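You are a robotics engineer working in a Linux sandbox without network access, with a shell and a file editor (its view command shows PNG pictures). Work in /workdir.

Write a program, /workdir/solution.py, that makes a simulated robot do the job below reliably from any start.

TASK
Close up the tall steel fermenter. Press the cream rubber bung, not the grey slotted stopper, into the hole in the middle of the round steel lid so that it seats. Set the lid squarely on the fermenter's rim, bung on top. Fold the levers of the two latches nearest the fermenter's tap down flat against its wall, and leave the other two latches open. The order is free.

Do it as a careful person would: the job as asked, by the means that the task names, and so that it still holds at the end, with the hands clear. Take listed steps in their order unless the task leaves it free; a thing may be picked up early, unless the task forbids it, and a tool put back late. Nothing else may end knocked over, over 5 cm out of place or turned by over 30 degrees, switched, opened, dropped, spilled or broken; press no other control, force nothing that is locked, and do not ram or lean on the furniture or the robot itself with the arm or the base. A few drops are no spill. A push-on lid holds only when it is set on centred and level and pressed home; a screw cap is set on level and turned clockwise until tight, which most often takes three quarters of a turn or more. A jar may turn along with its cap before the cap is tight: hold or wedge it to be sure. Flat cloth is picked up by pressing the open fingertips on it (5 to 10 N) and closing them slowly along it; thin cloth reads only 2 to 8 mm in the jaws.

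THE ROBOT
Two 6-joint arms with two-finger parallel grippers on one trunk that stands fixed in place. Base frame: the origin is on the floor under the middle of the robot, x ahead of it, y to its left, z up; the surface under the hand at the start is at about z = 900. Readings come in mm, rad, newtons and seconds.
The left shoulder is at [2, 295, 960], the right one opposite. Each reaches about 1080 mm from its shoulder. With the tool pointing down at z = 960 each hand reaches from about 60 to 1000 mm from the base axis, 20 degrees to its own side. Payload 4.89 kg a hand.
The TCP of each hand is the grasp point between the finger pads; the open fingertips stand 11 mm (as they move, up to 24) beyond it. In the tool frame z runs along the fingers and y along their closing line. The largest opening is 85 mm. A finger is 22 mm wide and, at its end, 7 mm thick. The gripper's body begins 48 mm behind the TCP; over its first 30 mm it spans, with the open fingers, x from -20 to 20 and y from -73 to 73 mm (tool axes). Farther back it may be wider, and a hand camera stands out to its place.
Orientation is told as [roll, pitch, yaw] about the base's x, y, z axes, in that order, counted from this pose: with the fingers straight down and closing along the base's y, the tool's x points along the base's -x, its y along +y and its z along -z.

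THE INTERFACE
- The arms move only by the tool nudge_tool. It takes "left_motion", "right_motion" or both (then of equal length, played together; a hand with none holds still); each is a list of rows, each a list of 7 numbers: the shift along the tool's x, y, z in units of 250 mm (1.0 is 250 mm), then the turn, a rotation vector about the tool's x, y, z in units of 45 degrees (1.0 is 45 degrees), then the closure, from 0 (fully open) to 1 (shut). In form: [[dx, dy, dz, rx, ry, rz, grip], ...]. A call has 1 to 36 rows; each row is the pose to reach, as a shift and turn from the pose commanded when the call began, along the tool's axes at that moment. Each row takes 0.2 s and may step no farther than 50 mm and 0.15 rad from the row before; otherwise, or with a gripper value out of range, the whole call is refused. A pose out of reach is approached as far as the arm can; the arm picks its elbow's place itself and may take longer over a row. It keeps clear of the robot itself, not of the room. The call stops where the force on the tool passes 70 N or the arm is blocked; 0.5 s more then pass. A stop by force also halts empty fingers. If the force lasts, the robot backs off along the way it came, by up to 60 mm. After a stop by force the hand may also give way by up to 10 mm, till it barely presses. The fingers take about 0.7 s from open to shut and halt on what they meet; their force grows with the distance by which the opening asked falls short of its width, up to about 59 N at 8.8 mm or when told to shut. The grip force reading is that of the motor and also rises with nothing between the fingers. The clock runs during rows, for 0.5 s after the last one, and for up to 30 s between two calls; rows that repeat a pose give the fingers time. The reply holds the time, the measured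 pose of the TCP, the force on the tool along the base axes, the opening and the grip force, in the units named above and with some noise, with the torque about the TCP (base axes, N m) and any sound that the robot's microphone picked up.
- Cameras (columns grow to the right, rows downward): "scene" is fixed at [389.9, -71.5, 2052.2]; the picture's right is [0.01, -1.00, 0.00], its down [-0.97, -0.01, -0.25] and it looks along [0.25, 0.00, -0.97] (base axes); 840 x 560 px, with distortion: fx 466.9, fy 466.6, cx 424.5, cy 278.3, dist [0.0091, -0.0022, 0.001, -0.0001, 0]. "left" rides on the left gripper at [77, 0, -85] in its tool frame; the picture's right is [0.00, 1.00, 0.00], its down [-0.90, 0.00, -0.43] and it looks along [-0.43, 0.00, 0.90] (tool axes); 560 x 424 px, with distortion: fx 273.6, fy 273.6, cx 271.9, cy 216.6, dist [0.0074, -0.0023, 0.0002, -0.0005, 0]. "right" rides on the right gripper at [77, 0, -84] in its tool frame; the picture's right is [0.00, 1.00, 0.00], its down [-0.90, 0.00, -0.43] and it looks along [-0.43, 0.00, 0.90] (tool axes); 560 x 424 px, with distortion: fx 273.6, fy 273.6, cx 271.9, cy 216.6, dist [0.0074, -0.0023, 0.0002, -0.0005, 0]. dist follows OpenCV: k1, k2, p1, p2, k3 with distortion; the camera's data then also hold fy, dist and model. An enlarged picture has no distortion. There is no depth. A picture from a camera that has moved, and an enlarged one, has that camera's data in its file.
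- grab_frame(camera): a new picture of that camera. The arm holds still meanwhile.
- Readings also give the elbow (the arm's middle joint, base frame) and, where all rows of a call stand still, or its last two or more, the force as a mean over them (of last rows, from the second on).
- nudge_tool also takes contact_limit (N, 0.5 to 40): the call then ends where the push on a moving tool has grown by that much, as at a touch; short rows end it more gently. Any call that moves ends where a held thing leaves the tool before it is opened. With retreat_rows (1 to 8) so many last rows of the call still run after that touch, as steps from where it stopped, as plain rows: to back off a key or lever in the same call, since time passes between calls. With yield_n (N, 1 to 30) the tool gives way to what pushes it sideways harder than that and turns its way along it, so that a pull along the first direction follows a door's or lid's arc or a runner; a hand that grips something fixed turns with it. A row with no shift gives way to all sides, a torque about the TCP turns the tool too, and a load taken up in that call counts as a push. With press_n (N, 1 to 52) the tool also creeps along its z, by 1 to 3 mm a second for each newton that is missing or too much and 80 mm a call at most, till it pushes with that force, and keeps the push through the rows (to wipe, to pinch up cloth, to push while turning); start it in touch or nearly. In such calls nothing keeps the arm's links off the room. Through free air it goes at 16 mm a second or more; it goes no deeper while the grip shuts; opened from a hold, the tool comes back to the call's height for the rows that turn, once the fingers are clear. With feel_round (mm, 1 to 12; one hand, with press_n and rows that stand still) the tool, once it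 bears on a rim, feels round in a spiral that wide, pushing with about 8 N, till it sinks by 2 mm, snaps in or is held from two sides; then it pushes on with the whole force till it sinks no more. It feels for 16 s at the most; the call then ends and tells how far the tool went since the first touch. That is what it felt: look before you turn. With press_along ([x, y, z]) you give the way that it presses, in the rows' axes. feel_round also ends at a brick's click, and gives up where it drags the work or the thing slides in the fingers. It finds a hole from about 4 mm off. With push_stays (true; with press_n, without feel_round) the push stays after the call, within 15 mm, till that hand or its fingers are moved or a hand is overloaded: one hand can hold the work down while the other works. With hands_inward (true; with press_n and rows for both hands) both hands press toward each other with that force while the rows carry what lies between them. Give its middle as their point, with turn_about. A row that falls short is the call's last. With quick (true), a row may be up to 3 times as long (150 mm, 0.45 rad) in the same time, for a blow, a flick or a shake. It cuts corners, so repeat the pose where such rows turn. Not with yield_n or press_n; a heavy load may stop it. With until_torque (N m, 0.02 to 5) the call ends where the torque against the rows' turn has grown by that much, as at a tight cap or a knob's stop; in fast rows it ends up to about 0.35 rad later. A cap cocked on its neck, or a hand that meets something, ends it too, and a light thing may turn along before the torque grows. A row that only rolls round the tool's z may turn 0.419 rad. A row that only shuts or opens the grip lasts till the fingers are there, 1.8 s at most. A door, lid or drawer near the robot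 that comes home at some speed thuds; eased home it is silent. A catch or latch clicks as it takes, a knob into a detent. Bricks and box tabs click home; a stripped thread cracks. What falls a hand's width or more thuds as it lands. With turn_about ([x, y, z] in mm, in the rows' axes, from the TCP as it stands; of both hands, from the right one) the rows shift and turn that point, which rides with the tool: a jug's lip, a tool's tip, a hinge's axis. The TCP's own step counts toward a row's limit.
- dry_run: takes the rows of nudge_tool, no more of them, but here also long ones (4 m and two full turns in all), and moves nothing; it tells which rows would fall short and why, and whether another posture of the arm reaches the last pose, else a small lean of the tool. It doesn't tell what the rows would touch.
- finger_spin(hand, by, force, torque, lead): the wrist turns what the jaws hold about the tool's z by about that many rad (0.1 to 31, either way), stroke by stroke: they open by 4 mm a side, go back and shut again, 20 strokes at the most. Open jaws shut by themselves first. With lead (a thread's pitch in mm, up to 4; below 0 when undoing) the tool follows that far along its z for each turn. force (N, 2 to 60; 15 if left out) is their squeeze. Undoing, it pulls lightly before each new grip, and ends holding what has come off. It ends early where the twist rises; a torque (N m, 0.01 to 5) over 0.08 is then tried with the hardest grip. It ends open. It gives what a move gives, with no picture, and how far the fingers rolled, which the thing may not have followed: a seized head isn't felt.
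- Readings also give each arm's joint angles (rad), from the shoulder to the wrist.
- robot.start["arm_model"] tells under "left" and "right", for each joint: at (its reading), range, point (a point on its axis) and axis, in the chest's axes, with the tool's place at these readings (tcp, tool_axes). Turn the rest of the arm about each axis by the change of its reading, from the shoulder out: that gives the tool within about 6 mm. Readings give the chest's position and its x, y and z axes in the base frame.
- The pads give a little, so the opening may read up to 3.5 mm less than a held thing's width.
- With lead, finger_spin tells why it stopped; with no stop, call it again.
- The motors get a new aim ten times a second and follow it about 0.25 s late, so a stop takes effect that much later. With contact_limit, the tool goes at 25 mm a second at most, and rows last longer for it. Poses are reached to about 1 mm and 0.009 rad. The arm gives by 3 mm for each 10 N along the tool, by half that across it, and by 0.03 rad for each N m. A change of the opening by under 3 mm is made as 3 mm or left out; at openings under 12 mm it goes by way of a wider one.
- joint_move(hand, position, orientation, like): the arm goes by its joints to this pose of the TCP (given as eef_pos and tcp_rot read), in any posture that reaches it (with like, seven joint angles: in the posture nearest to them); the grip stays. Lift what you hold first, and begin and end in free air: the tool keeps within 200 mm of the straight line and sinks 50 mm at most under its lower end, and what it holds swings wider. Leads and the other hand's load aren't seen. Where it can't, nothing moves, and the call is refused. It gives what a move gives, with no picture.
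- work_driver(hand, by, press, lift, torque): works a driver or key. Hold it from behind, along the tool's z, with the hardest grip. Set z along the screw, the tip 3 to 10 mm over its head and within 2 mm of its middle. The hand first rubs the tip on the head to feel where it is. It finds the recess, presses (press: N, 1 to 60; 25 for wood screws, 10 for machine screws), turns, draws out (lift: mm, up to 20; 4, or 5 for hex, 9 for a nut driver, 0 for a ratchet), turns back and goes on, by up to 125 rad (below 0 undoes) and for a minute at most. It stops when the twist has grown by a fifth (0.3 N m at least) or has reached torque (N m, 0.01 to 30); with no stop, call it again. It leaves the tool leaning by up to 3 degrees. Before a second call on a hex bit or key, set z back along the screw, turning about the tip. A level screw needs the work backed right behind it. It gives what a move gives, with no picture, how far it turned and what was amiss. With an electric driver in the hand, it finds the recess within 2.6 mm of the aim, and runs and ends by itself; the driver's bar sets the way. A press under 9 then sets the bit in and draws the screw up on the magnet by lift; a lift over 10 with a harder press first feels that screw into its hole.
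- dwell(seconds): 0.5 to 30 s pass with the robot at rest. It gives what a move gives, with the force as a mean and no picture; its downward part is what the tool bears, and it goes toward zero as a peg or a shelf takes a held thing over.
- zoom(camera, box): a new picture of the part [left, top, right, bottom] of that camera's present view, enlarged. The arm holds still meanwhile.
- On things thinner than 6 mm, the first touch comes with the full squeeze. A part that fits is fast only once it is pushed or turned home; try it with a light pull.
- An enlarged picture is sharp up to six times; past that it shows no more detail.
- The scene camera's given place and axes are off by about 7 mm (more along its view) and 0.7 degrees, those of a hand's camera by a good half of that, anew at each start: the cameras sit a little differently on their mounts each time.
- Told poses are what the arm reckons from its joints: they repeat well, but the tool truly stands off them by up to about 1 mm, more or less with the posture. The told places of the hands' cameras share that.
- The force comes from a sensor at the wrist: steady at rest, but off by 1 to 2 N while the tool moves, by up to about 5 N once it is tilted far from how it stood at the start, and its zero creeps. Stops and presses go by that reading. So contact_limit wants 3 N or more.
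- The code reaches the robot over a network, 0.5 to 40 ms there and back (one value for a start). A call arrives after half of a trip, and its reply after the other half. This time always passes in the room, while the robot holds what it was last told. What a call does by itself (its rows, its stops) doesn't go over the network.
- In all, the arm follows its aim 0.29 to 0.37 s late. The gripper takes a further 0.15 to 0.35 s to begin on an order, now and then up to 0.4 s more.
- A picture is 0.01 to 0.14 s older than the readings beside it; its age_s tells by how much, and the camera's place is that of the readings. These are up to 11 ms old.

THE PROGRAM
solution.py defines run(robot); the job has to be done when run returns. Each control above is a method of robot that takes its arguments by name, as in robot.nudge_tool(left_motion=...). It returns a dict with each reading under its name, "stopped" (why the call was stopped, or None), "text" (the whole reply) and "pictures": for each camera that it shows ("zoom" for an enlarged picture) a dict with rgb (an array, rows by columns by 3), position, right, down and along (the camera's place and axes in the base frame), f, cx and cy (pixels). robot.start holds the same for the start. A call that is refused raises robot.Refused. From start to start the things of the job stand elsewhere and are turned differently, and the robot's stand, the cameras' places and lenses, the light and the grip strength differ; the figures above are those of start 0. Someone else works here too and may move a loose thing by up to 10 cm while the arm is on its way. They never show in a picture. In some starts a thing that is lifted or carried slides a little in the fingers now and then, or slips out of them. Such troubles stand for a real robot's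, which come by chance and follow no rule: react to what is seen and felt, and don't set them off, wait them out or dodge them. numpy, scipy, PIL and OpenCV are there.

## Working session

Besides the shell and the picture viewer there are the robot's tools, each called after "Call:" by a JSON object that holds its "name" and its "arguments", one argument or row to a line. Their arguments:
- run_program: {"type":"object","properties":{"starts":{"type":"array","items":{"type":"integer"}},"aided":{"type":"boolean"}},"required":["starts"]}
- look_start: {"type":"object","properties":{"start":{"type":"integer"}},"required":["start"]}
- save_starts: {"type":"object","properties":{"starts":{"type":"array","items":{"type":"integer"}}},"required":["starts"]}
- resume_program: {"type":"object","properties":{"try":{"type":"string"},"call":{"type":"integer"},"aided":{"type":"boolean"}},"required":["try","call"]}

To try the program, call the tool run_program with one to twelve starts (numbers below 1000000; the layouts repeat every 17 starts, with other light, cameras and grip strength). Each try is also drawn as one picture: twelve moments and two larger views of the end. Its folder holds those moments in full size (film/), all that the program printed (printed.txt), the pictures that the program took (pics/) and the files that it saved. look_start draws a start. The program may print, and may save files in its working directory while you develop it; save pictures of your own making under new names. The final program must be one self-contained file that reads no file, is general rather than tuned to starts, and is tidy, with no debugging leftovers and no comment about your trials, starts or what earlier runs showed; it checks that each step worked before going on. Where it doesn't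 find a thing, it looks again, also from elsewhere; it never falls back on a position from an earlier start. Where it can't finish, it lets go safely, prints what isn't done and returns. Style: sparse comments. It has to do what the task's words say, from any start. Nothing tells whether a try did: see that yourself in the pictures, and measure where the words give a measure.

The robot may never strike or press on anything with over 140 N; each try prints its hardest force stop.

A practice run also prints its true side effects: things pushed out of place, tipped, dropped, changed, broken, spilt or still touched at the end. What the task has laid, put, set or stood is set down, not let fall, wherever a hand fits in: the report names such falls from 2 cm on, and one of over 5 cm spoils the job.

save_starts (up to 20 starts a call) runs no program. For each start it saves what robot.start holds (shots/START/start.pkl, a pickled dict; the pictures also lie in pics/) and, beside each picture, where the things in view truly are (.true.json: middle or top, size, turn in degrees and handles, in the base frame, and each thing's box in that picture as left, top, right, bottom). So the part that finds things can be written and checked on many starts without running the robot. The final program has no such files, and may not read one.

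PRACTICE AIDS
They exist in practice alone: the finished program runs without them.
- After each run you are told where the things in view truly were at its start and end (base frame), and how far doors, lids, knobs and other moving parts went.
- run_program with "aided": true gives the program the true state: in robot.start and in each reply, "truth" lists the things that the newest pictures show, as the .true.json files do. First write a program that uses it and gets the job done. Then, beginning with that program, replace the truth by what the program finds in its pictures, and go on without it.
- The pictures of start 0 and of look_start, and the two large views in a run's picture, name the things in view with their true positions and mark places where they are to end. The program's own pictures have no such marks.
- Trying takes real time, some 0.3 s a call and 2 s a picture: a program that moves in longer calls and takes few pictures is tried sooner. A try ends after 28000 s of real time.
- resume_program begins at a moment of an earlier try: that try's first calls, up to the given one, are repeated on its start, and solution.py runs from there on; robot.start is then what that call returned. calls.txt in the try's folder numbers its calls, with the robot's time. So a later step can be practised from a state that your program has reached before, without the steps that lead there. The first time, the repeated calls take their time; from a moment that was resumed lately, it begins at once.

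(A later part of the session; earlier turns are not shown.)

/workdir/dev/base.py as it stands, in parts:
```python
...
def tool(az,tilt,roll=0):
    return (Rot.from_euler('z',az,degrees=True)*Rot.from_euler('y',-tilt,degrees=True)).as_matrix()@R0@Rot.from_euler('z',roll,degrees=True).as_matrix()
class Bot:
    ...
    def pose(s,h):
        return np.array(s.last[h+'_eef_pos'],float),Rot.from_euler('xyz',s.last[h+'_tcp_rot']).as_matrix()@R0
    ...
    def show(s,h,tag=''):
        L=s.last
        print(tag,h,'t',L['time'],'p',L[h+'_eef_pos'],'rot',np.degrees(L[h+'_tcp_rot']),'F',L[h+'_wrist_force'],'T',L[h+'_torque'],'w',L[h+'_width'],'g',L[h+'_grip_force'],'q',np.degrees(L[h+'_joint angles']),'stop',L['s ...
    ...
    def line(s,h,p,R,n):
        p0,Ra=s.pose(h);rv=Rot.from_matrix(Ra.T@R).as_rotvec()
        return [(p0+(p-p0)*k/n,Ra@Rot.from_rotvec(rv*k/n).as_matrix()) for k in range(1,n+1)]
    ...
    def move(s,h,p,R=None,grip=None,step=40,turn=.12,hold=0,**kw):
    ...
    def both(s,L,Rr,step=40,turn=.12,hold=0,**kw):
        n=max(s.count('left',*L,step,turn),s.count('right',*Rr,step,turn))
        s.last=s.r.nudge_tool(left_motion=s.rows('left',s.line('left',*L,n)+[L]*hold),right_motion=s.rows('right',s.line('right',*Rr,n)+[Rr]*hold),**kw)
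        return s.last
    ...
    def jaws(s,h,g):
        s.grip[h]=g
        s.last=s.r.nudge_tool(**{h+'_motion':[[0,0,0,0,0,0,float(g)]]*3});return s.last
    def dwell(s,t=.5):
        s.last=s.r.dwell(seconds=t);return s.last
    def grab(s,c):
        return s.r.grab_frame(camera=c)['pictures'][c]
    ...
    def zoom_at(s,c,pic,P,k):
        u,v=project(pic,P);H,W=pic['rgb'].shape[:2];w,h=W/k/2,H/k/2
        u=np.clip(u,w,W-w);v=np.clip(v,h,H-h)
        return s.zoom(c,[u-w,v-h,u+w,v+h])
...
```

View /workdir/runs/002_start0/film.png

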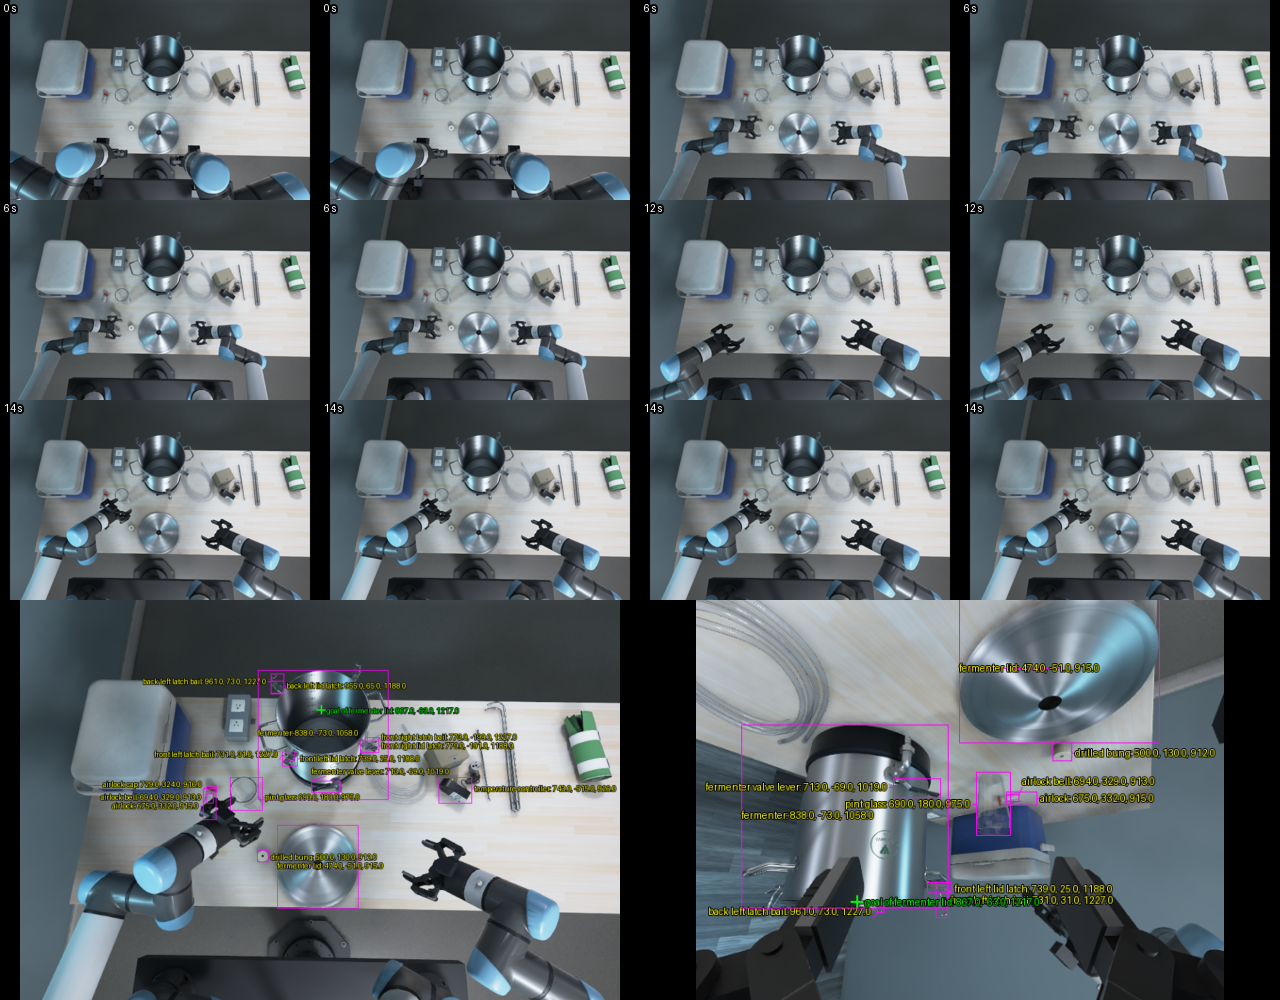

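```bash
cd /workdir/dev; cat > mont.py <<'EOF'
import sys,glob,numpy as np
from PIL import Image,ImageDraw
def mont(files,out,cols=3,flip=False,size=(560,424)):
    W,H=size;rows=(len(files)+cols-1)//cols
    M=Image.new('RGB',(W*cols,H*rows))
    for i,f in enumerate(files):
        im=Image.open(f).convert('RGB')
        if flip and 'scene' not in f: im=im.rotate(180)
        im.thumbnail((W,H));ImageDraw.Draw(im).text((4,4),'/'.join(f.split('/')[-3::2]),fill=(255,255,0))
        M.paste(im,(W*(i%cols),H*(i//cols)))
    M.save(out)
if __name__=='__main__':
    run,out,cols,flip=sys.argv[1:5]
    fs=[]
    for n in sys.argv[5:]: fs+=sorted(glob.glob(f'/workdir/runs/{run}*/pics/{n.zfill(3) if n.isdigit() else n}*.png'))
    mont(fs,f'/workdir/v/{out}.png',int(cols),flip=='1')
EOF
python3 mont.py 002 a 3 1 5 6 8 9 10 15 20 14 19
```

```text
(no output)
```

View /workdir/v/a.png

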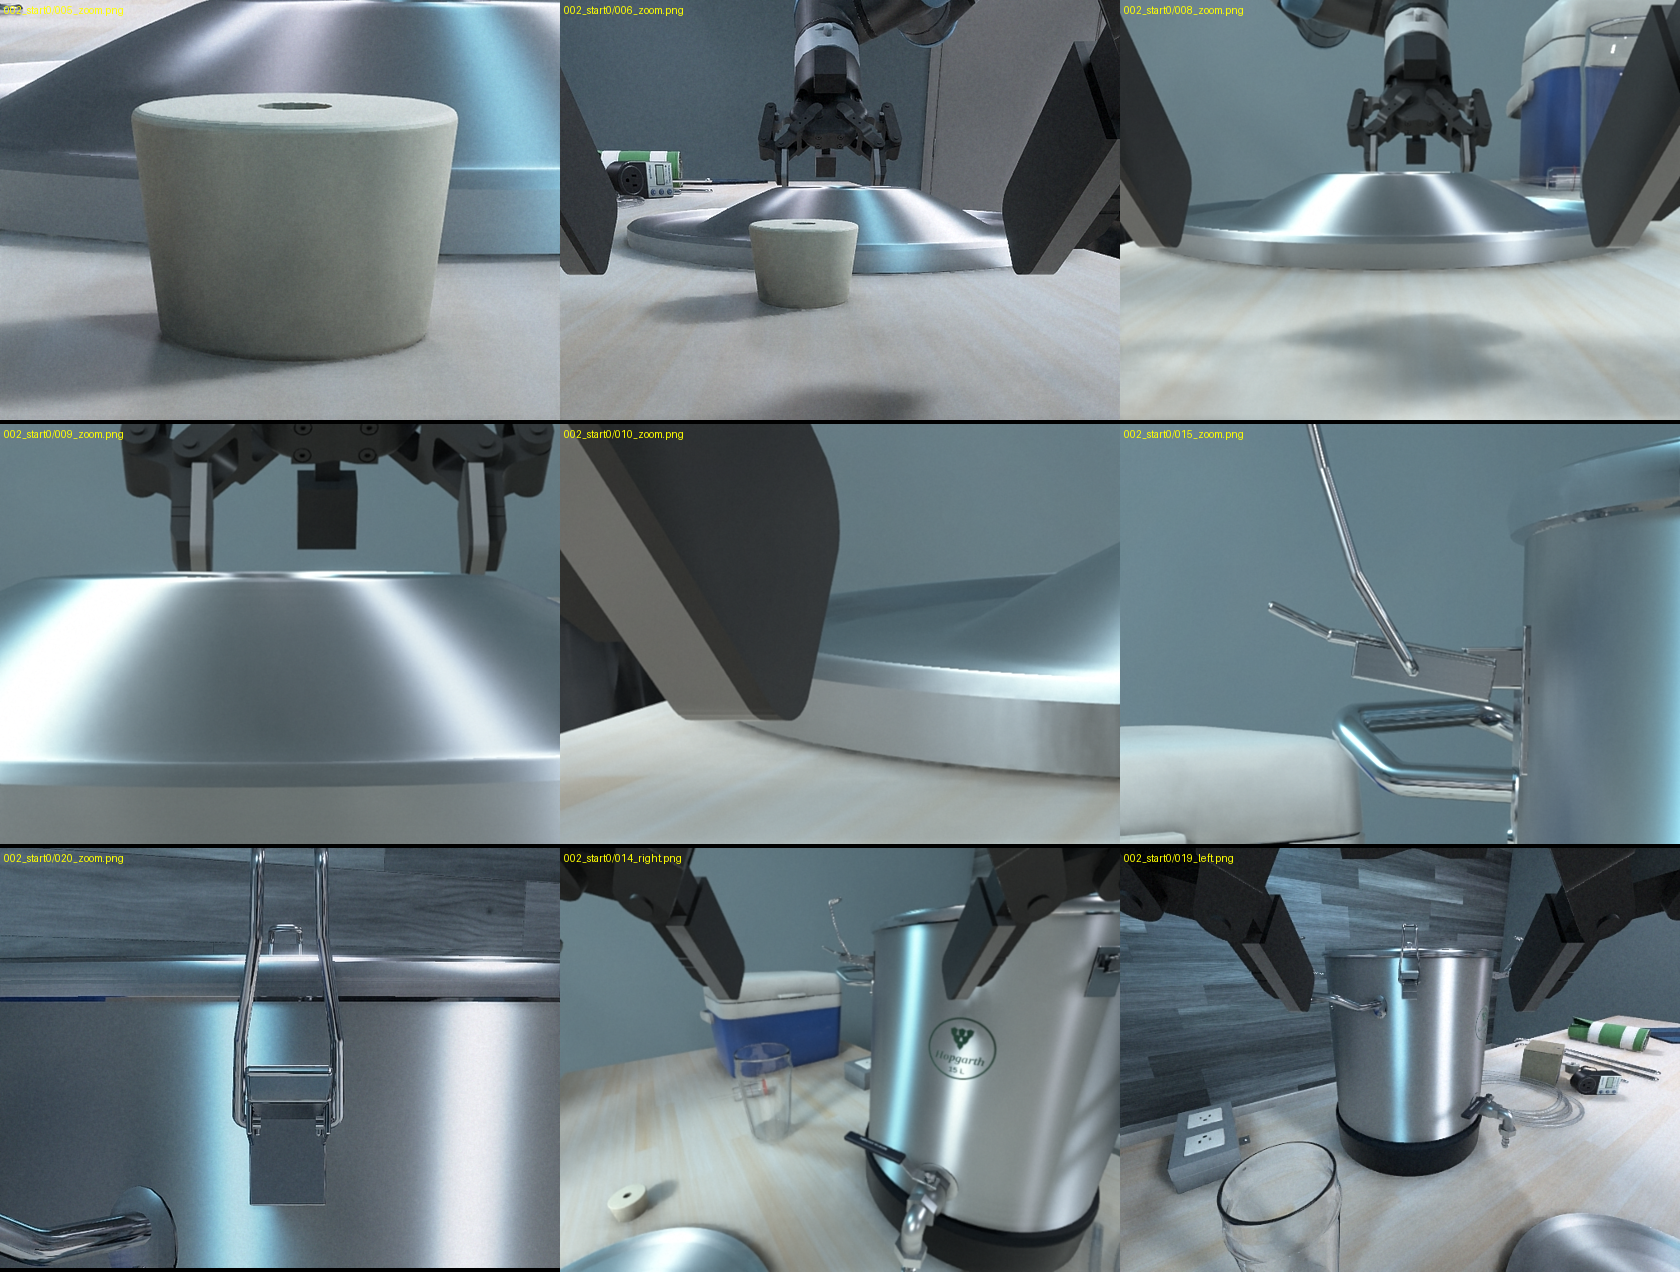

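```bash
cd /workdir/dev; cat > pic.py <<'EOF'
import json,glob,numpy as np,cv2
from PIL import Image
def load(run,n):
    f=sorted(glob.glob(f'/workdir/runs/{run}*/pics/{n:03d}_*.png' if isinstance(n,int) else f'/workdir/runs/{run}*/pics/{n}*.png'))[0]
    return loadf(f)
def loadf(f):
    p=json.load(open(f[:-4]+'.json'))
    for k in('position','right','down','along','dist'):
        if k in p:p[k]=np.array(p[k],float)
    p['rgb']=np.array(Image.open(f).convert('RGB'));return p
def project(pic,P):
    d=np.asarray(P,float)-pic['position']
    z=d@pic['along']
    return np.stack([pic['cx']+pic['f']*(d@pic['right'])/z,pic['cy']+pic.get('fy',pic['f'])*(d@pic['down'])/z],-1)
def plane(pic,o,a,b,ra,rb,k,grid=10):
    A,B=np.meshgrid(np.arange(ra[0],ra[1],1/k),np.arange(rb[1],rb[0],-1/k))
    uv=project(pic,np.array(o)+A[...,None]*np.array(a)+B[...,None]*np.array(b)).astype(np.float32)
    im=cv2.remap(pic['rgb'],uv[...,0],uv[...,1],cv2.INTER_CUBIC)
    if grid:
        o=im.copy()
        for x in range(int(np.ceil(ra[0]/grid))*grid,int(ra[1]),grid):
            X=int((x-ra[0])*k);cv2.line(o,(X,0),(X,9999),(255,255,0),1);cv2.putText(im,str(x),(X+2,10),0,.35,(255,0,0))
        for y in range(int(np.ceil(rb[0]/grid))*grid,int(rb[1]),grid):
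            Y=int((rb[1]-y)*k);cv2.line(o,(0,Y),(9999,Y),(255,255,0),1);cv2.putText(im,str(y),(2,Y-2),0,.35,(255,0,0))
        im=cv2.addWeighted(im,.75,o,.25,0)
    return im
def save(im,n): Image.fromarray(im).save(f'/workdir/v/{n}.png')
EOF
python3 -c "
from pic import *
a=np.radians(145.1);e=np.array([np.cos(a),np.sin(a),0]);t=np.array([e[1],-e[0],0])
i1=plane(load('002',15),[867,-63,0],e,[0,0,1],(115,195),(1150,1230),8)
i2=plane(load('002',14),[867,-63,0],e,[0,0,1],(115,195),(1185,1265),8)
i3=plane(load('002',8),[474,-51,0],[1,0,0],[0,0,1],(-160,160),(880,945),4)
i4=plane(load('002',6),[474,-51,0],[1,0,0],[0,0,1],(-160,160),(880,945),4)
save(np.vstack([np.hstack([i1,i2]),i3,i4]),'a')
"
```

```text
(no output)
```

View /workdir/v/a.png

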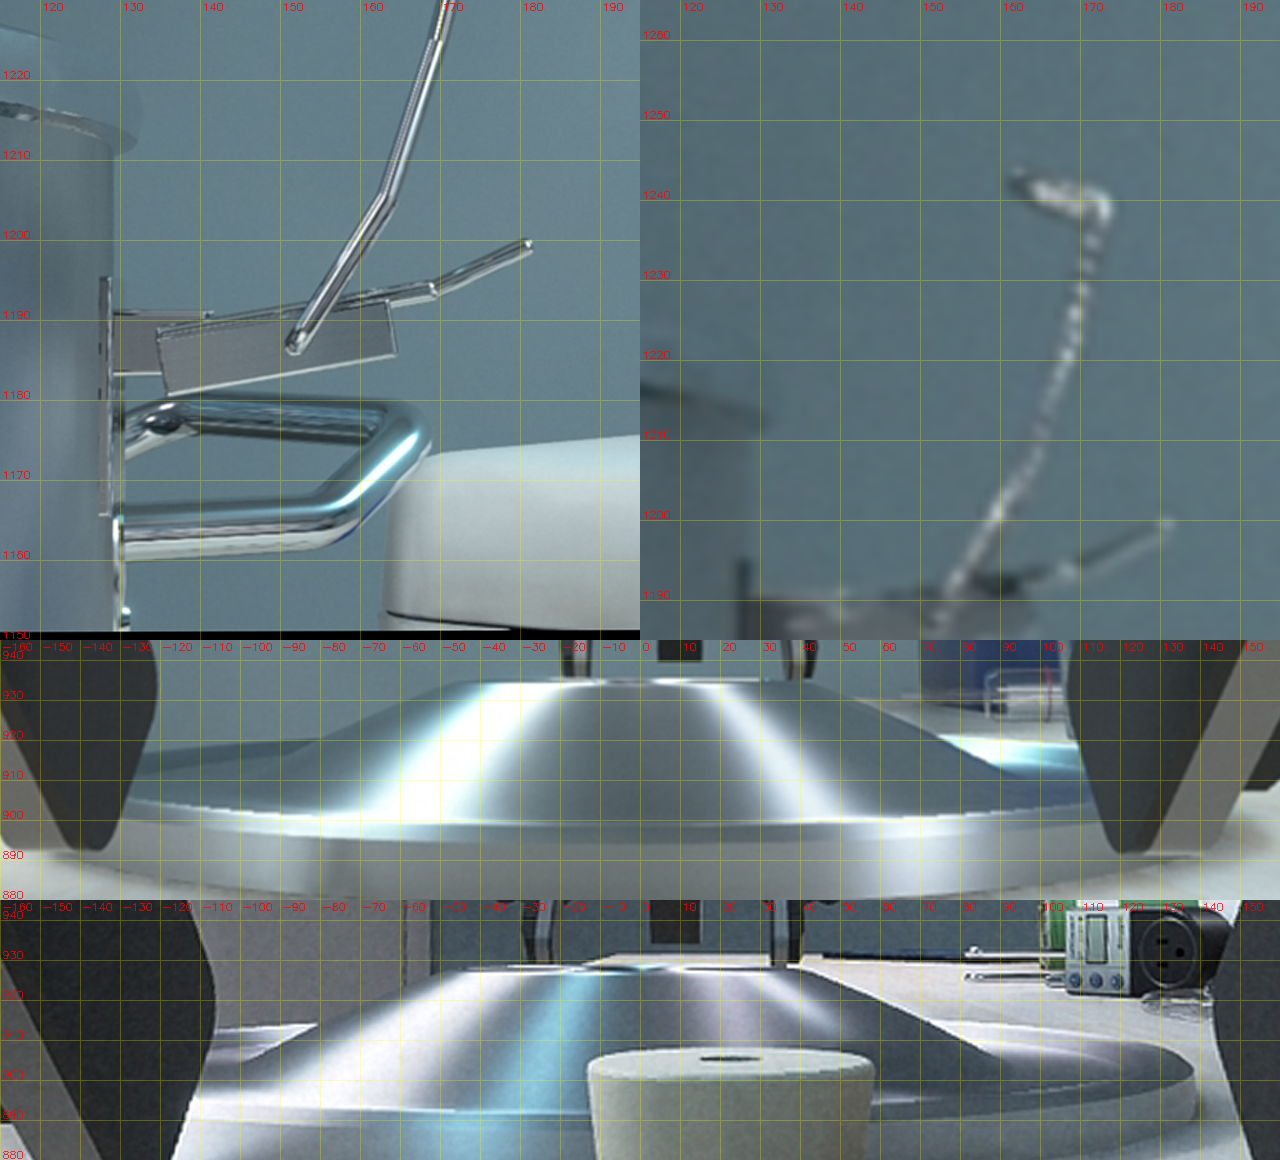

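```bash
cd /workdir/dev; cat > e2.py <<'EOF'
def G(w): return float(np.clip(1-w/85,0,1))
def run(robot):
    b=Bot(robot)
    D=tool(0,0)
    b.both((np.array([500,130,1050.]),D),(np.array([474,-290,1150.]),tool(90,45)))
    b.move('right',[474,-250,950],tool(90,45))
    for g in (0,G(60),G(36),1):
        b.move('left',[450,220,935],D,grip=g,hold=4);b.show('left','pre')
        b.move('left',[450,220,900],D,step=5,contact_limit=4);b.show('left','touch');b.dwell();b.show('left','dw')
        b.move('left',[450,220,935],D)
    b.move('left',[450,220,1000],D,grip=G(60))
    b.move('left',[500,130,1000],D)
    b.move('left',[500,130,938],D,step=20,hold=1);b.show('left','at bung')
    b.jaws('left',G(31));b.show('left','gripped')
    b.move('left',[500,130,1000],D,step=20);b.show('left','up')
    b.grab('left')
    b.move('left',[474,-51,1000],D)
    b.move('left',[474,-51,975],D,hold=1);b.move('left',[474,-51,975],D,hold=1);b.show('left','above')
    p=b.grab('right');b.zoom_at('right',p,[474,-51,940],5)
    b.move('left',[474,-51,940],D,step=2,contact_limit=5);b.show('left','touch');print(b.last['text'][:300])
    b.zoom_at('right',p,[474,-51,940],5)
    for n in (10,20,30,40,50):
        b.last=robot.nudge_tool(left_motion=[[0,0,0,0,0,0,b.grip['left']]]*6,press_n=n);b.show('left','press %d'%n);print(b.last['text'][:200].split('time')[0],[l for l in b.last['text'].split('\n') if 'ound' in l])
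    b.zoom_at('right',p,[474,-51,940],5)
    b.jaws('left',G(60));b.show('left','open')
    b.move('left',[474,-51,1000],D)
    z=b.zoom_at('right',p,[474,-51,940],5)
    print(b.r.grab_frame(camera='scene')['truth'])
EOF
cat base.py e2.py > ../solution.py
```

```text
(no output)
```

Call:
{"name": "run_program", "arguments": {
  "starts": [0],
  "aided": true
}}

```text
start 0: the program ran to its end; ended at 54 s after 41 calls; force stops 0; side effects: none; picture: runs/003_start0/film.png
truly, at the start (base frame, mm): fermenter lid middle [474.0, -51.0, 915.0], turned -90.0 degrees; fermenter rim top [867.0, -63.0, 1217.0], turned -90.0 degrees; front right lid latch middle [779.0, -191.0, 1188.0], turned to 100.0 degrees (shut 0.0, open 100.0); front left lid latch middle [739.0, 25.0, 1188.0], turned to 100.0 degrees (shut 0.0, open 100.0); front left latch bail middle [731.0, 31.0, 1227.0], turned to -118.0 degrees (shut 0.0, open -118.0); drilled bung middle [500.0, 130.0, 912.0], turned -90.0 degrees
truly, at the end (base frame, mm): fermenter lid middle [475.0, -51.0, 915.0], turned -90.0 degrees; fermenter rim top [867.0, -63.0, 1217.0], turned -90.0 degrees; front right lid latch middle [779.0, -191.0, 1188.0], turned to 100.0 degrees (shut 0.0, open 100.0); front left lid latch middle [739.0, 25.0, 1188.0], turned to 100.0 degrees (shut 0.0, open 100.0); drilled bung middle [475.0, -51.0, 932.0], turned -90.0 degrees; fermenter valve lever middle [713.0, -69.0, 1019.0], turned to 0.0 degrees (shut 0.0, open 90.0); pint glass middle [690.0, 180.0, 975.0], turned -90.0 degrees; return hose middle [820.0, -321.0, 905.0]; feed hose middle [834.0, -327.0, 913.0]; front left latch bail middle [731.0, 31.0, 1227.0], turned to -118.0 degrees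 (shut 0.0, open -118.0); temperature controller middle [743.0, -519.0, 926.0], turned -84.0 degrees; fermenter middle [838.0, -73.0, 1058.0], turned -71.0 degrees; front right latch bail middle [773.0, -199.0, 1227.0], turned to -118.0 degrees (shut 0.0, open -118.0); airlock middle [675.0, 332.0, 915.0], turned -99.0 degrees; airlock bell middle [694.0, 329.0, 913.0], turned -99.0 degrees
truly, parts that move: front right lid latch turns from 0 (shut) to 100 (open) degrees: 100 at the start, 100 to 100 on the way, 100 at the end; front left lid latch turns from 0 (shut) to 100 (open) degrees: 100 at the start, 100 to 100 on the way, 100 at the end; front left latch bail turns from 0 (shut) to -118 (open) degrees: -118 at the start, -118 to -118 on the way, -118 at the end; fermenter valve lever turns from 0 (shut) to 90 (open) degrees: 0 at the start, 0 to 0 on the way, 0 at the end; front right latch bail turns from 0 (shut) to -118 (open) degrees: -118 at the start, -118 to -118 on the way, -118 at the end
0], 'yaw': -90.0, 'tilt': 0, 'foot_top_z': [900.0, 931.0]}, {'name': 'fermenter rim', 'top': [867.0, -63.0, 1217.0], 'size': [12.0, 12.0], 'yaw': -90.0}, {'name': 'front right lid latch', 'centre': [779.0, -191.0, 1188.0], 'handles': [[770.0, -203.0, 1193.0]], 'moves': 'turns', 'axis': [-0.82, 0.57, 0.0], 'pivot': [789.0, -175.0, 1183.0], 'now': 100.0, 'shut_open': [0.0, 100.0]}, {'name': 'front left lid latch', 'centre': [739.0, 25.0, 1188.0], 'handles': [[727.0, 34.0, 1193.0]], 'moves': 'turns', 'axis': [0.57, 0.82, 0.0], 'pivot': [755.0, 15.0, 1183.0], 'now': 100.0, 'shut_open': [0.0, 100.0]}, {'name': 'drilled bung', 'centre': [475.0, -51.0, 932.0], 'size': [36.0, 36.0, 25.0], 'yaw': -90.0, 'tilt': 0, 'foot_top_z': [919.0, 944.0]}, {'name': 'fermenter valve lever',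 'centre': [713.0, -69.0, 1019.0], 'handles': [[708.0, -55.0, 1020.0]], 'moves': 'turns', 'axis': [0.0, 0.0, 1.0], 'pivot': [728.0, -112.0, 1010.0], 'now': 0.0, 'shut_open': [0.0, 90.0]}, {'name': 'pint glass', 'centre': [690.0, 180.0, 975.0], 'size': [87.0, 84.0, 150.0], 'yaw': -90.0, 'tilt': 0, 'foot_top_z': [900.0, 1050.0]}, {'name': 'return hose', 'centre': [820.0, -321.0, 905.0], 'corners': [[929.0, -358.0, 905.0], [897.0, -201.0, 905.0], [706.0, -296.0, 905.0], [733.0, -425.0, 905.0]], 'top_z': 905.0}, {'name': 'feed hose', 'centre': [834.0, -327.0, 913.0], 'corners': [[971.0, -366.0, 907.0], [939.0, -221.0, 908.0], [741.0, -293.0, 905.0], [748.0, -403.0, 913.0]], 'top_z': 923.0}, {'name': 'front left latch bail', 'centre': [731.0, 31.0, 1227.0], 'moves': 'turns', 'axis': [0.57, 0.82, 0.0], 'pivot': [744.0, 22.0, 1183.0], 'now': -118.0, 'shut_open': [0.0, -118.0]}, {'name': 'temperature controller', 'centre': [743.0, -519.0, 926.0], 'size': [52.0, 100.0, 46.0], 'yaw': -84.0, 'tilt': 90, 'foot_top_z': [900.0, 952.0]}, {'name': 'fermenter', 'centre': [838.0, -73.0, 1058.0], 'size': [377.0, 324.0, 317.0], 'yaw': -71.0, 'tilt': 0, 'foot_top_z': [900.0, 1217.0], 'handles': [[927.0, -235.0, 1169.0], [807.0, 109.0, 1169.0]]}, {'name': 'front right latch bail', 'centre': [773.0, -199.0, 1227.0], 'moves': 'turns', 'axis': [-0.82, 0.57, 0.0], 'pivot': [782.0, -186.0, 1183.0], 'now': -118.0, 'shut_open': [0.0, -118.0]}, {'name': 'airlock', 'centre': [675.0, 332.0, 915.0], 'size': [30.0, 30.0, 111.0], 'yaw': -99.0, 'tilt': 89, 'foot_top_z': [899.0, 931.0]}, {'name': 'airlock bell', 'centre': [694.0, 329.0, 913.0], 'size': [18.0, 18.0, 37.0], 'yaw': -99.0, 'tilt': 88, 'foot_top_z': [903.0, 922.0]}]
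```

```bash
cd /workdir; cut -c1-220 runs/003_start0/printed.txt | grep -v '^left_\|^right_\|^time'; ls runs/003_start0/pics | grep png; cd dev; python3 mont.py 003 a 3 1 '0[2-4]'
```

```text
pre left t 7.8 p [450.2, 219.7, 935.6] rot [0. 0. 0.] F [0.4, -0.3, 0.6] T [0.05, 0.06, 0.01] w 85.1 g 0.1 q [  9.4  -2.    0.  123.9 121.9  90.    9.4] stop None
touch left t 9.9 p [450.3, 219.6, 910.8] rot [0. 0. 0.] F [0.4, -0.1, 1.4] T [-0.01, 0.01, 0.02] w 85.1 g 0.2 q [  9.4   0.3   0.  126.  126.3  90.    9.4] stop stopped in row 8 (left hand): the force on the tool changed
dw left t 10.9 p [450.3, 219.6, 910.8] rot [0. 0. 0.] F [0.6, 0.1, 1.1] T [0.0, 0.06, 0.02] w 85.1 g 0.3 q [  9.4   0.3   0.  126.1 126.3  90.    9.4] stop None
pre left t 13.4 p [450.2, 219.6, 934.6] rot [ 0.  -0.1  0. ] F [0.0, 0.3, 1.1] T [-0.06, 0.01, -0.02] w 60.5 g 0.0 q [  9.4  -2.    0.  124.1 122.2  90.    9.4] stop None
touch left t 15.0 p [449.5, 220.1, 918.6] rot [0. 0. 0.] F [0.0, -0.1, 2.5] T [0.05, 0.01, -0.02] w 60.5 g 0.3 q [  9.4  -0.6   0.  125.5 124.9  90.    9.4] stop stopped in row 6 (left hand): the force on the tool change
dw left t 16.0 p [449.4, 220.1, 918.6] rot [0. 0. 0.] F [-0.1, 0.5, 1.5] T [-0.02, -0.02, -0.01] w 60.5 g 0.2 q [  9.4  -0.7   0.  125.5 124.9  90.    9.4] stop None
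pre left t 18.5 p [450.0, 219.9, 934.4] rot [0.  0.4 0. ] F [0.7, 0.2, 0.6] T [-0.03, 0.11, 0.0] w 36.4 g 0.0 q [  9.3  -1.8   0.  123.8 121.6  89.9   9.3] stop None
touch left t 20.0 p [451.2, 219.9, 923.0] rot [0.  0.3 0. ] F [0.2, -0.5, 0.7] T [0.07, 0.0, 0.0] w 36.4 g 0.0 q [  9.3  -0.7   0.  124.8 123.8  90.    9.3] stop stopped in row 5 (left hand): the force on the tool change
dw left t 21.0 p [450.7, 219.9, 923.0] rot [0.  0.3 0. ] F [-0.2, -0.5, 0.6] T [0.07, -0.02, 0.02] w 36.4 g 0.1 q [  9.3  -0.8   0.  124.8 123.8  89.9   9.3] stop None
pre left t 23.5 p [450.3, 219.7, 935.6] rot [ 0.  -0.2  0. ] F [0.4, -0.2, 0.4] T [0.02, 0.06, 0.01] w 0.0 g 42.1 q [  9.4  -2.1   0.  124.1 122.2  90.    9.4] stop None
touch left t 24.9 p [450.1, 220.7, 924.0] rot [ 0.  -0.2  0. ] F [0.4, -0.6, 1.6] T [0.07, -0.01, 0.02] w 0.0 g 42.6 q [  9.3  -1.1   0.  125.1 124.1  90.    9.3] stop stopped in row 5 (left hand): the force on the tool 
dw left t 25.9 p [450.0, 220.7, 924.1] rot [ 0.  -0.2  0. ] F [-0.1, -0.6, 1.2] T [0.11, 0.01, 0.01] w 0.0 g 42.2 q [  9.3  -1.2   0.  125.2 124.2  90.    9.3] stop None
at bung left t 30.9 p [500.1, 130.4, 937.3] rot [-0.1 -0.1  0. ] F [0.4, 0.3, 1.2] T [-0.05, 0.07, 0.01] w 60.8 g 0.0 q [ 18.6   9.7   0.  110.9 120.7  89.9  18.6] stop None
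gripped left t 32.5 p [500.1, 130.4, 937.6] rot [-0.1 -0.1  0. ] F [0.4, 0.3, 2.0] T [0.01, 0.09, 0.01] w 34.4 g 13.5 q [ 18.6   9.7   0.  110.9 120.6  90.   18.6] stop None
up left t 34.0 p [500.1, 130.3, 1000.6] rot [-0.1 -0.1  0. ] F [0.2, 0.4, -1.0] T [-0.06, 0.04, 0.0] w 34.4 g 13.5 q [ 18.6   5.8   0.  105.2 111.1  89.9  18.6] stop None
above left t 37.9 p [474.0, -50.8, 974.7] rot [0.3 0.2 0. ] F [0.8, 0.2, 0.2] T [0.0, 0.11, 0.01] w 35.6 g 20.4 q [ 36.4  20.4   0.   90.7 110.8  90.1  36.4] stop None
touch left t 40.7 p [474.4, -50.9, 957.0] rot [ 0.2 -0.3  0.1] F [1.1, 0.2, 1.2] T [-0.04, 0.18, 0.0] w 35.6 g 20.8 q [ 36.5  21.2   0.   92.5 113.8  90.4  36.5] stop stopped in row 12 (left hand): the force on the tool 
press 10 left t 42.6 p [474.4, -51.0, 956.8] rot [ 0.2 -0.4  0.1] F [-0.6, 1.4, 9.2] T [-0.01, 0.18, 0.02] w 35.6 g 20.9 q [ 36.5  21.2   0.   92.6 114.   90.4  36.5] stop None
 []
press 20 left t 44.4 p [474.7, -50.9, 954.9] rot [ 0.2 -0.6  0.1] F [-2.7, 2.6, 18.1] T [0.09, 0.05, 0.01] w 35.6 g 20.7 q [ 36.5  21.3   0.   92.8 114.5  90.5  36.6] stop None
 []
press 30 left t 46.3 p [475.1, -51.1, 953.9] rot [ 0.  -0.4  0.1] F [-2.0, 4.8, 31.1] T [0.13, 0.21, -0.02] w 35.6 g 21.4 q [ 36.4  21.4   0.   92.8 114.5  90.2  36.4] stop None
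 []
press 40 left t 48.1 p [475.1, -51.1, 953.9] rot [ 0.  -0.3  0.1] F [-6.1, 6.2, 40.0] T [0.21, 0.29, 0.0] w 35.6 g 20.7 q [ 36.3  21.5   0.   92.7 114.4  90.2  36.4] stop None
 []
press 50 left t 50.0 p [475.1, -51.1, 953.8] rot [ 0.  -0.3  0.1] F [-6.8, 7.5, 48.9] T [0.25, 0.45, -0.02] w 35.6 g 21.1 q [ 36.3  21.5   0.   92.7 114.4  90.2  36.4] stop None
 []
open left t 52.7 p [475.6, -51.3, 954.0] rot [ 0.  -0.3  0.1] F [-0.1, -0.3, 0.6] T [0.05, -0.01, -0.01] w 59.9 g 0.1 q [ 36.3  21.4   0.   92.7 114.4  90.2  36.4] stop None
[{'name': 'fermenter lid', 'centre': [475.0, -51.0, 915.0], 'size': [268.0, 268.0, 31.0], 'yaw': -90.0, 'tilt': 0, 'foot_top_z': [900.0, 931.0]}, {'name': 'fermenter rim', 'top': [867.0, -63.0, 1217.0], 'size': [12.0, 12
000_left.png
000_right.png
000_scene.png
030_left.png
034_right.png
035_zoom.png
038_zoom.png
045_zoom.png
049_zoom.png
050_scene.png
```

View /workdir/v/a.png

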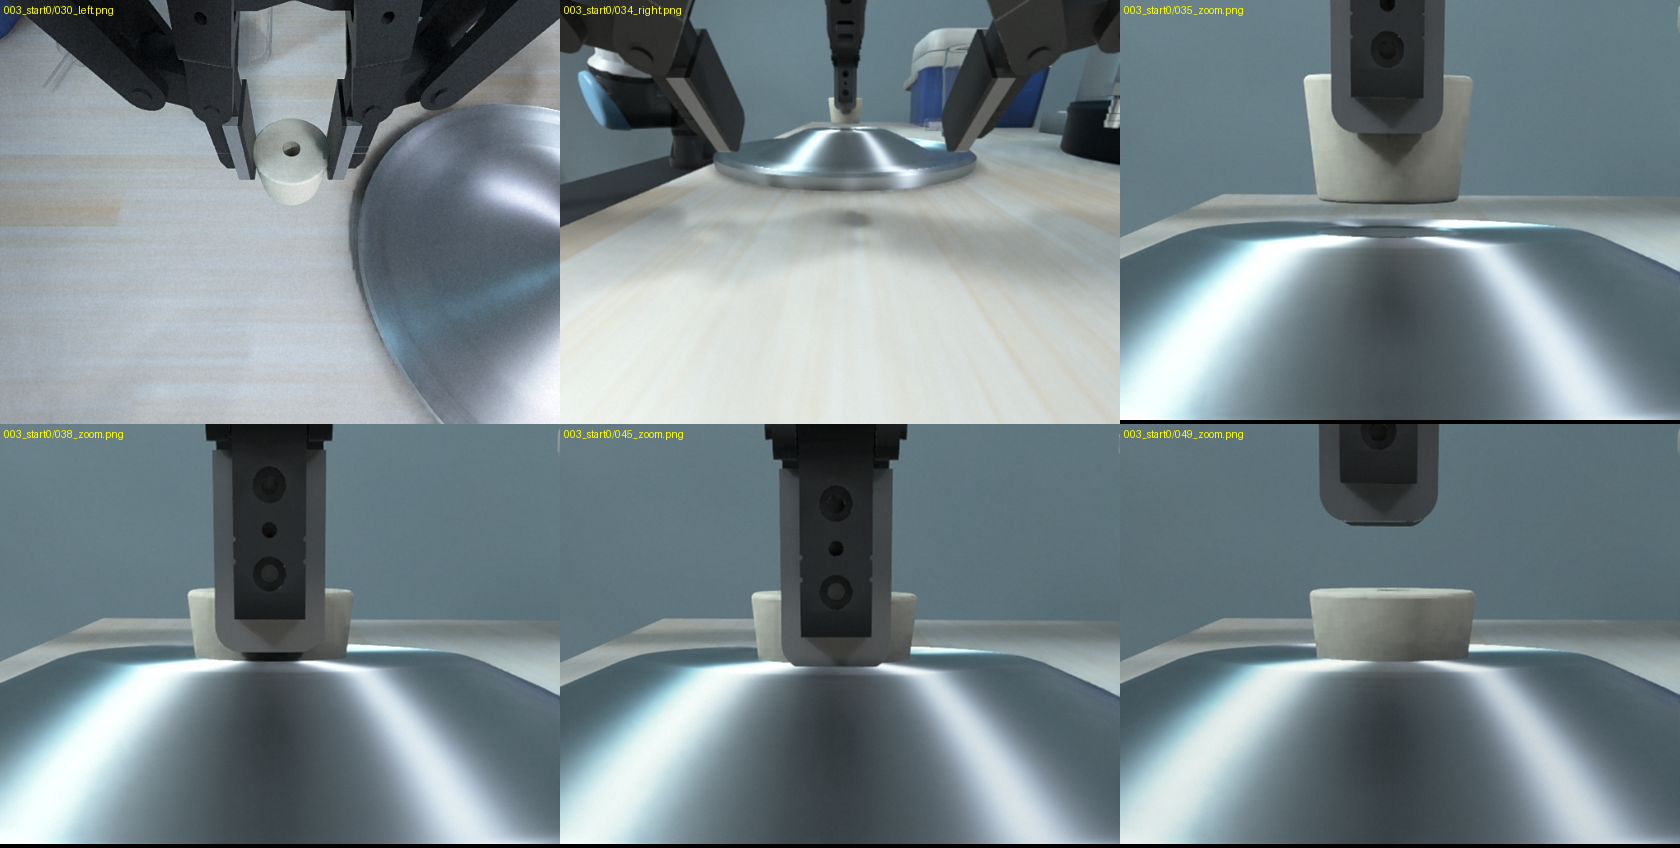

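```bash
cd /workdir/dev; cat >> base.py <<'EOF'
def G(w): return float(np.clip(1-w/85,0,1))
def truth(b,*names):
    T=b.r.grab_frame(camera='scene').get('truth',[])
    for t in T:
        if any(t['name'].endswith(n) for n in names):print('   truth',t['name'],t.get('centre',t.get('top')),'tilt',t.get('tilt'),'yaw',t.get('yaw'),t.get('foot_top_z'),t.get('now'))
def extra(b):
    t=[l for l in b.last['text'].split('\n') if not l.startswith(('left_','right_','time','chest','left joints','right joints','truth'))]
    if t:print('   TEXT',t)
EOF
cat > e3.py <<'EOF'
def run(robot):
    b=Bot(robot)
    D=tool(0,0)
    b.move('left',[475,-51,985],D,grip=1,hold=5);b.show('left','above')
    b.move('left',[475,-51,955],D,step=3,contact_limit=4);b.show('left','touch');extra(b)
    p=b.grab('right')
    for n in (10,20,30,40,50):
        b.last=robot.nudge_tool(left_motion=[[0,0,0,0,0,0,1]]*6,press_n=n);b.show('left','press %d'%n);extra(b)
    b.move('left',[475,-51,985],D,hold=1)
    b.zoom_at('right',p,[474,-51,940],5)
    b.move('left',[475,-51,985],D,grip=G(60),hold=4)
    b.move('left',[475,-51,955.5],D,step=15,hold=2);b.show('left','at')
    b.jaws('left',1);b.dwell();b.show('left','gripped')
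    b.move('left',[475,-51,975],D,step=3,hold=2);b.dwell();b.show('left','lifted');extra(b)
    b.zoom_at('right',p,[474,-51,940],2)
    truth(b,'lid','bung')
EOF
cat base.py e3.py > ../solution.py; tail -3 ../runs/003_start0/calls.txt
```

```text
39 53.8 s nudge_tool
40 53.8 s zoom
41 53.8 s grab_frame
```

Call:
{"name": "resume_program", "arguments": {
  "try": "003_start0",
  "call": 39,
  "aided": true
}}

```text
start 0: the program ran to its end; ended at 78 s after 18 calls; force stops 0; side effects: bung is still touched; picture: runs/004_start0/film.png
truly, at the start (base frame, mm): fermenter lid middle [474.0, -51.0, 915.0], turned -90.0 degrees; fermenter rim top [867.0, -63.0, 1217.0], turned -90.0 degrees; front right lid latch middle [779.0, -191.0, 1188.0], turned to 100.0 degrees (shut 0.0, open 100.0); front left lid latch middle [739.0, 25.0, 1188.0], turned to 100.0 degrees (shut 0.0, open 100.0); front left latch bail middle [731.0, 31.0, 1227.0], turned to -118.0 degrees (shut 0.0, open -118.0); drilled bung middle [500.0, 130.0, 912.0], turned -90.0 degrees
truly, at the end (base frame, mm): fermenter lid middle [474.0, -51.0, 934.0], turned -90.0 degrees; fermenter rim top [867.0, -63.0, 1217.0], turned -90.0 degrees; front right lid latch middle [779.0, -191.0, 1188.0], turned to 100.0 degrees (shut 0.0, open 100.0); front left lid latch middle [739.0, 25.0, 1188.0], turned to 100.0 degrees (shut 0.0, open 100.0); drilled bung middle [474.0, -51.0, 949.0], turned -90.0 degrees; fermenter valve lever middle [713.0, -69.0, 1019.0], turned to 0.0 degrees (shut 0.0, open 90.0); pint glass middle [690.0, 180.0, 975.0], turned -90.0 degrees; return hose middle [820.0, -321.0, 905.0]; feed hose middle [834.0, -327.0, 913.0]; front left latch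 bail middle [731.0, 31.0, 1227.0], turned to -118.0 degrees (shut 0.0, open -118.0); temperature controller middle [743.0, -519.0, 926.0], turned -84.0 degrees; fermenter middle [838.0, -73.0, 1058.0], turned -71.0 degrees; front right latch bail middle [773.0, -199.0, 1227.0], turned to -118.0 degrees (shut 0.0, open -118.0); airlock middle [675.0, 332.0, 915.0], turned -99.0 degrees; airlock bell middle [694.0, 329.0, 913.0], turned -99.0 degrees
truly, parts that move: front right lid latch turns from 0 (shut) to 100 (open) degrees: 100 at the start, 100 to 100 on the way, 100 at the end; front left lid latch turns from 0 (shut) to 100 (open) degrees: 100 at the start, 100 to 100 on the way, 100 at the end; front left latch bail turns from 0 (shut) to -118 (open) degrees: -118 at the start, -118 to -118 on the way, -118 at the end; fermenter valve lever turns from 0 (shut) to 90 (open) degrees: 0 at the start, 0 to 0 on the way, 0 at the end; front right latch bail turns from 0 (shut) to -118 (open) degrees: -118 at the start, -118 to -118 on the way, -118 at the end
above left t 55.6 p [475.2, -51.0, 985.1] rot [ 0.   0.  -0.2] F [-0.1, -0.5, 0.2] T [0.08, 0.0, 0.0] w 0.0 g 44.6 q [ 36.3  19.8   0.   89.9 109.8  90.   36.1] stop None
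touch left t 57.9 p [475.2, -50.9, 968.0] rot [ 0.   0.  -0.2] F [0.4, -0.1, 2.0] T [0.0, 0.06, 0.0] w 0.0 g 48.3 q [ 36.3  20.7   0.   91.4 112.2  90.   36.1] stop stopped in row 9 (left hand): the force on the tool changed by as much as was asked; the commanded pose now lies on the row's line, as far along as the tool got
   TEXT ["stopped in row 9 (left hand): the force on the tool changed by as much as was asked; the commanded pose now lies on the row's line, as far along as the tool got"]
press 10 left t 59.7 p [475.2, -50.9, 967.9] rot [-0.1 -0.1 -0.2] F [-0.6, 0.8, 9.7] T [0.09, 0.14, 0.02] w 0.0 g 49.1 q [ 36.3  20.7   0.   91.5 112.3  90.   36.1] stop None
press 20 left t 61.6 p [475.2, -50.9, 967.8] rot [-0.1 -0.2 -0.2] F [-2.8, 3.0, 20.6] T [0.08, 0.15, 0.01] w 0.0 g 49.0 q [ 36.3  20.7   0.   91.5 112.4  90.   36.1] stop None
press 30 left t 63.4 p [475.1, -50.9, 967.7] rot [-0.1 -0.2 -0.2] F [-4.0, 4.2, 29.3] T [0.15, 0.23, 0.01] w 0.0 g 48.9 q [ 36.3  20.7   0.   91.6 112.5  90.   36.1] stop None
press 40 left t 65.3 p [475.1, -50.9, 967.6] rot [-0.2 -0.3 -0.2] F [-6.0, 5.8, 39.9] T [0.19, 0.26, 0.0] w 0.0 g 48.8 q [ 36.3  20.7   0.   91.7 112.6  90.1  36.1] stop None
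press 50 left t 67.1 p [474.8, -50.9, 966.8] rot [-0.2 -0.3 -0.3] F [-6.9, 7.4, 50.4] T [0.21, 0.43, -0.01] w 0.0 g 48.9 q [ 36.2  20.7   0.   91.7 112.7  90.   36. ] stop None
   TEXT ['heard: snap']
at left t 71.3 p [475.3, -51.0, 955.6] rot [-0.1 -0.1  0.1] F [0.1, -0.2, 0.6] T [0.02, 0.02, 0.02] w 59.6 g 0.1 q [ 36.3  21.3   0.   92.5 113.9  90.   36.4] stop None
gripped left t 74.4 p [475.2, -51.0, 955.9] rot [-0.1 -0.1  0.1] F [0.5, 0.0, 1.2] T [0.05, 0.08, 0.02] w 35.6 g 59.1 q [ 36.3  21.3   0.   92.5 113.9  90.   36.4] stop None
lifted left t 77.8 p [474.8, -50.8, 974.4] rot [-0.1 -0.1  0.1] F [0.6, 0.1, -4.1] T [0.01, 0.08, -0.01] w 35.6 g 58.7 q [ 36.3  20.3   0.   91.  111.4  90.   36.4] stop None
   truth fermenter lid [474.0, -51.0, 934.0] tilt 0 yaw -90.0 [918.0, 949.0] None
   truth drilled bung [474.0, -51.0, 949.0] tilt 0 yaw -90.0 [936.0, 962.0] None
```

```bash
cd /workdir/dev; tail -20 ../runs/004_start0/calls.txt; cat > e4.py <<'EOF'
def run(robot):
    b=Bot(robot)
    L=np.array([474.7,-51,931]);F=np.array([867,-63,1217.])
    b.move('left',[500,200,1100],tool(-60,45),grip=0)
    b.move('left',[480,200,955],tool(-90,45))
    T=50
    R=tool(70,T)
    def tcp(c,R,zlow):
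        # corner arc centre over the bung axis
        corner=R@np.array([6.,0,18])
        return np.array([c[0],c[1],zlow+5])-corner
    g=tcp(L,R,L[2]+1.5)
    b.move('right',g+[0,0,40],R,grip=G(60),hold=3);b.show('right','above')
    b.move('right',g+[0,0,-10],R,step=3,contact_limit=3);b.show('right','touch');print(g)
    z=b.pose('right')[0][2]
    b.move('right',[g[0],g[1],z+4.5],R,hold=1);b.show('right','at')
    pl=b.grab('left');b.zoom_at('left',pl,[474,-51,940],4)
    b.jaws('right',1);b.dwell();b.show('right','gripped')
    b.zoom_at('left',pl,[474,-51,940],4)
    p0=b.pose('right')[0]
    b.move('right',p0+[0,0,25],R,step=6,hold=1);b.dwell();b.show('right','lifted');extra(b)
    b.grab('left');b.grab('right');truth(b,'lid','bung')
    b.move('right',p0+[0,0,360],R,step=30);b.show('right','up');extra(b)
    truth(b,'lid','bung')
    R2=tool(20,T)
    off=R2@R.T@(p0-L)
    b.move('right',F+[0,0,70]+off,R2,step=25,turn=.08,hold=2);b.show('right','over');extra(b)
    truth(b,'lid','bung')
    b.move('left',[480,200,1200],tool(-45,45))
    b.move('left',[640,165,1215],tool(-45,45))
    b.move('right',F+[0,0,36]+off,R2,step=10,hold=2);b.dwell();b.show('right','over');extra(b)
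    b.grab('left');b.grab('right');truth(b,'lid','bung')
    b.move('right',F+[0,0,10]+off,R2,step=2,contact_limit=7);b.show('right','touch');extra(b);b.dwell();b.show('right')
    print('lid top z',b.pose('right')[0]-off)
    pl=b.grab('left');b.zoom_at('left',pl,[775,30,1215],3);truth(b,'lid','bung')
    b.jaws('right',G(60));b.dwell();b.show('right','open')
    b.move('right',b.pose('right')[0]+[0,0,50],R2)
    b.zoom_at('left',pl,[775,30,1215],3);truth(b,'lid','bung','fermenter')
    b.move('right',[560,-300,1300],tool(50,45))
EOF
cat base.py e4.py > ../solution.py
```

```text
38 52.7 s nudge_tool
39 53.8 s nudge_tool
40 55.6 s nudge_tool
41 57.9 s nudge_tool
42 57.9 s grab_frame
43 59.7 s nudge_tool
44 61.6 s nudge_tool
45 63.4 s nudge_tool
46 65.3 s nudge_tool
47 67.1 s nudge_tool
48 68.2 s nudge_tool
49 68.2 s zoom
50 69.9 s nudge_tool
51 71.3 s nudge_tool
52 73.4 s nudge_tool
53 74.4 s dwell
54 76.8 s nudge_tool
55 77.8 s dwell
56 77.8 s zoom
57 77.8 s grab_frame
```

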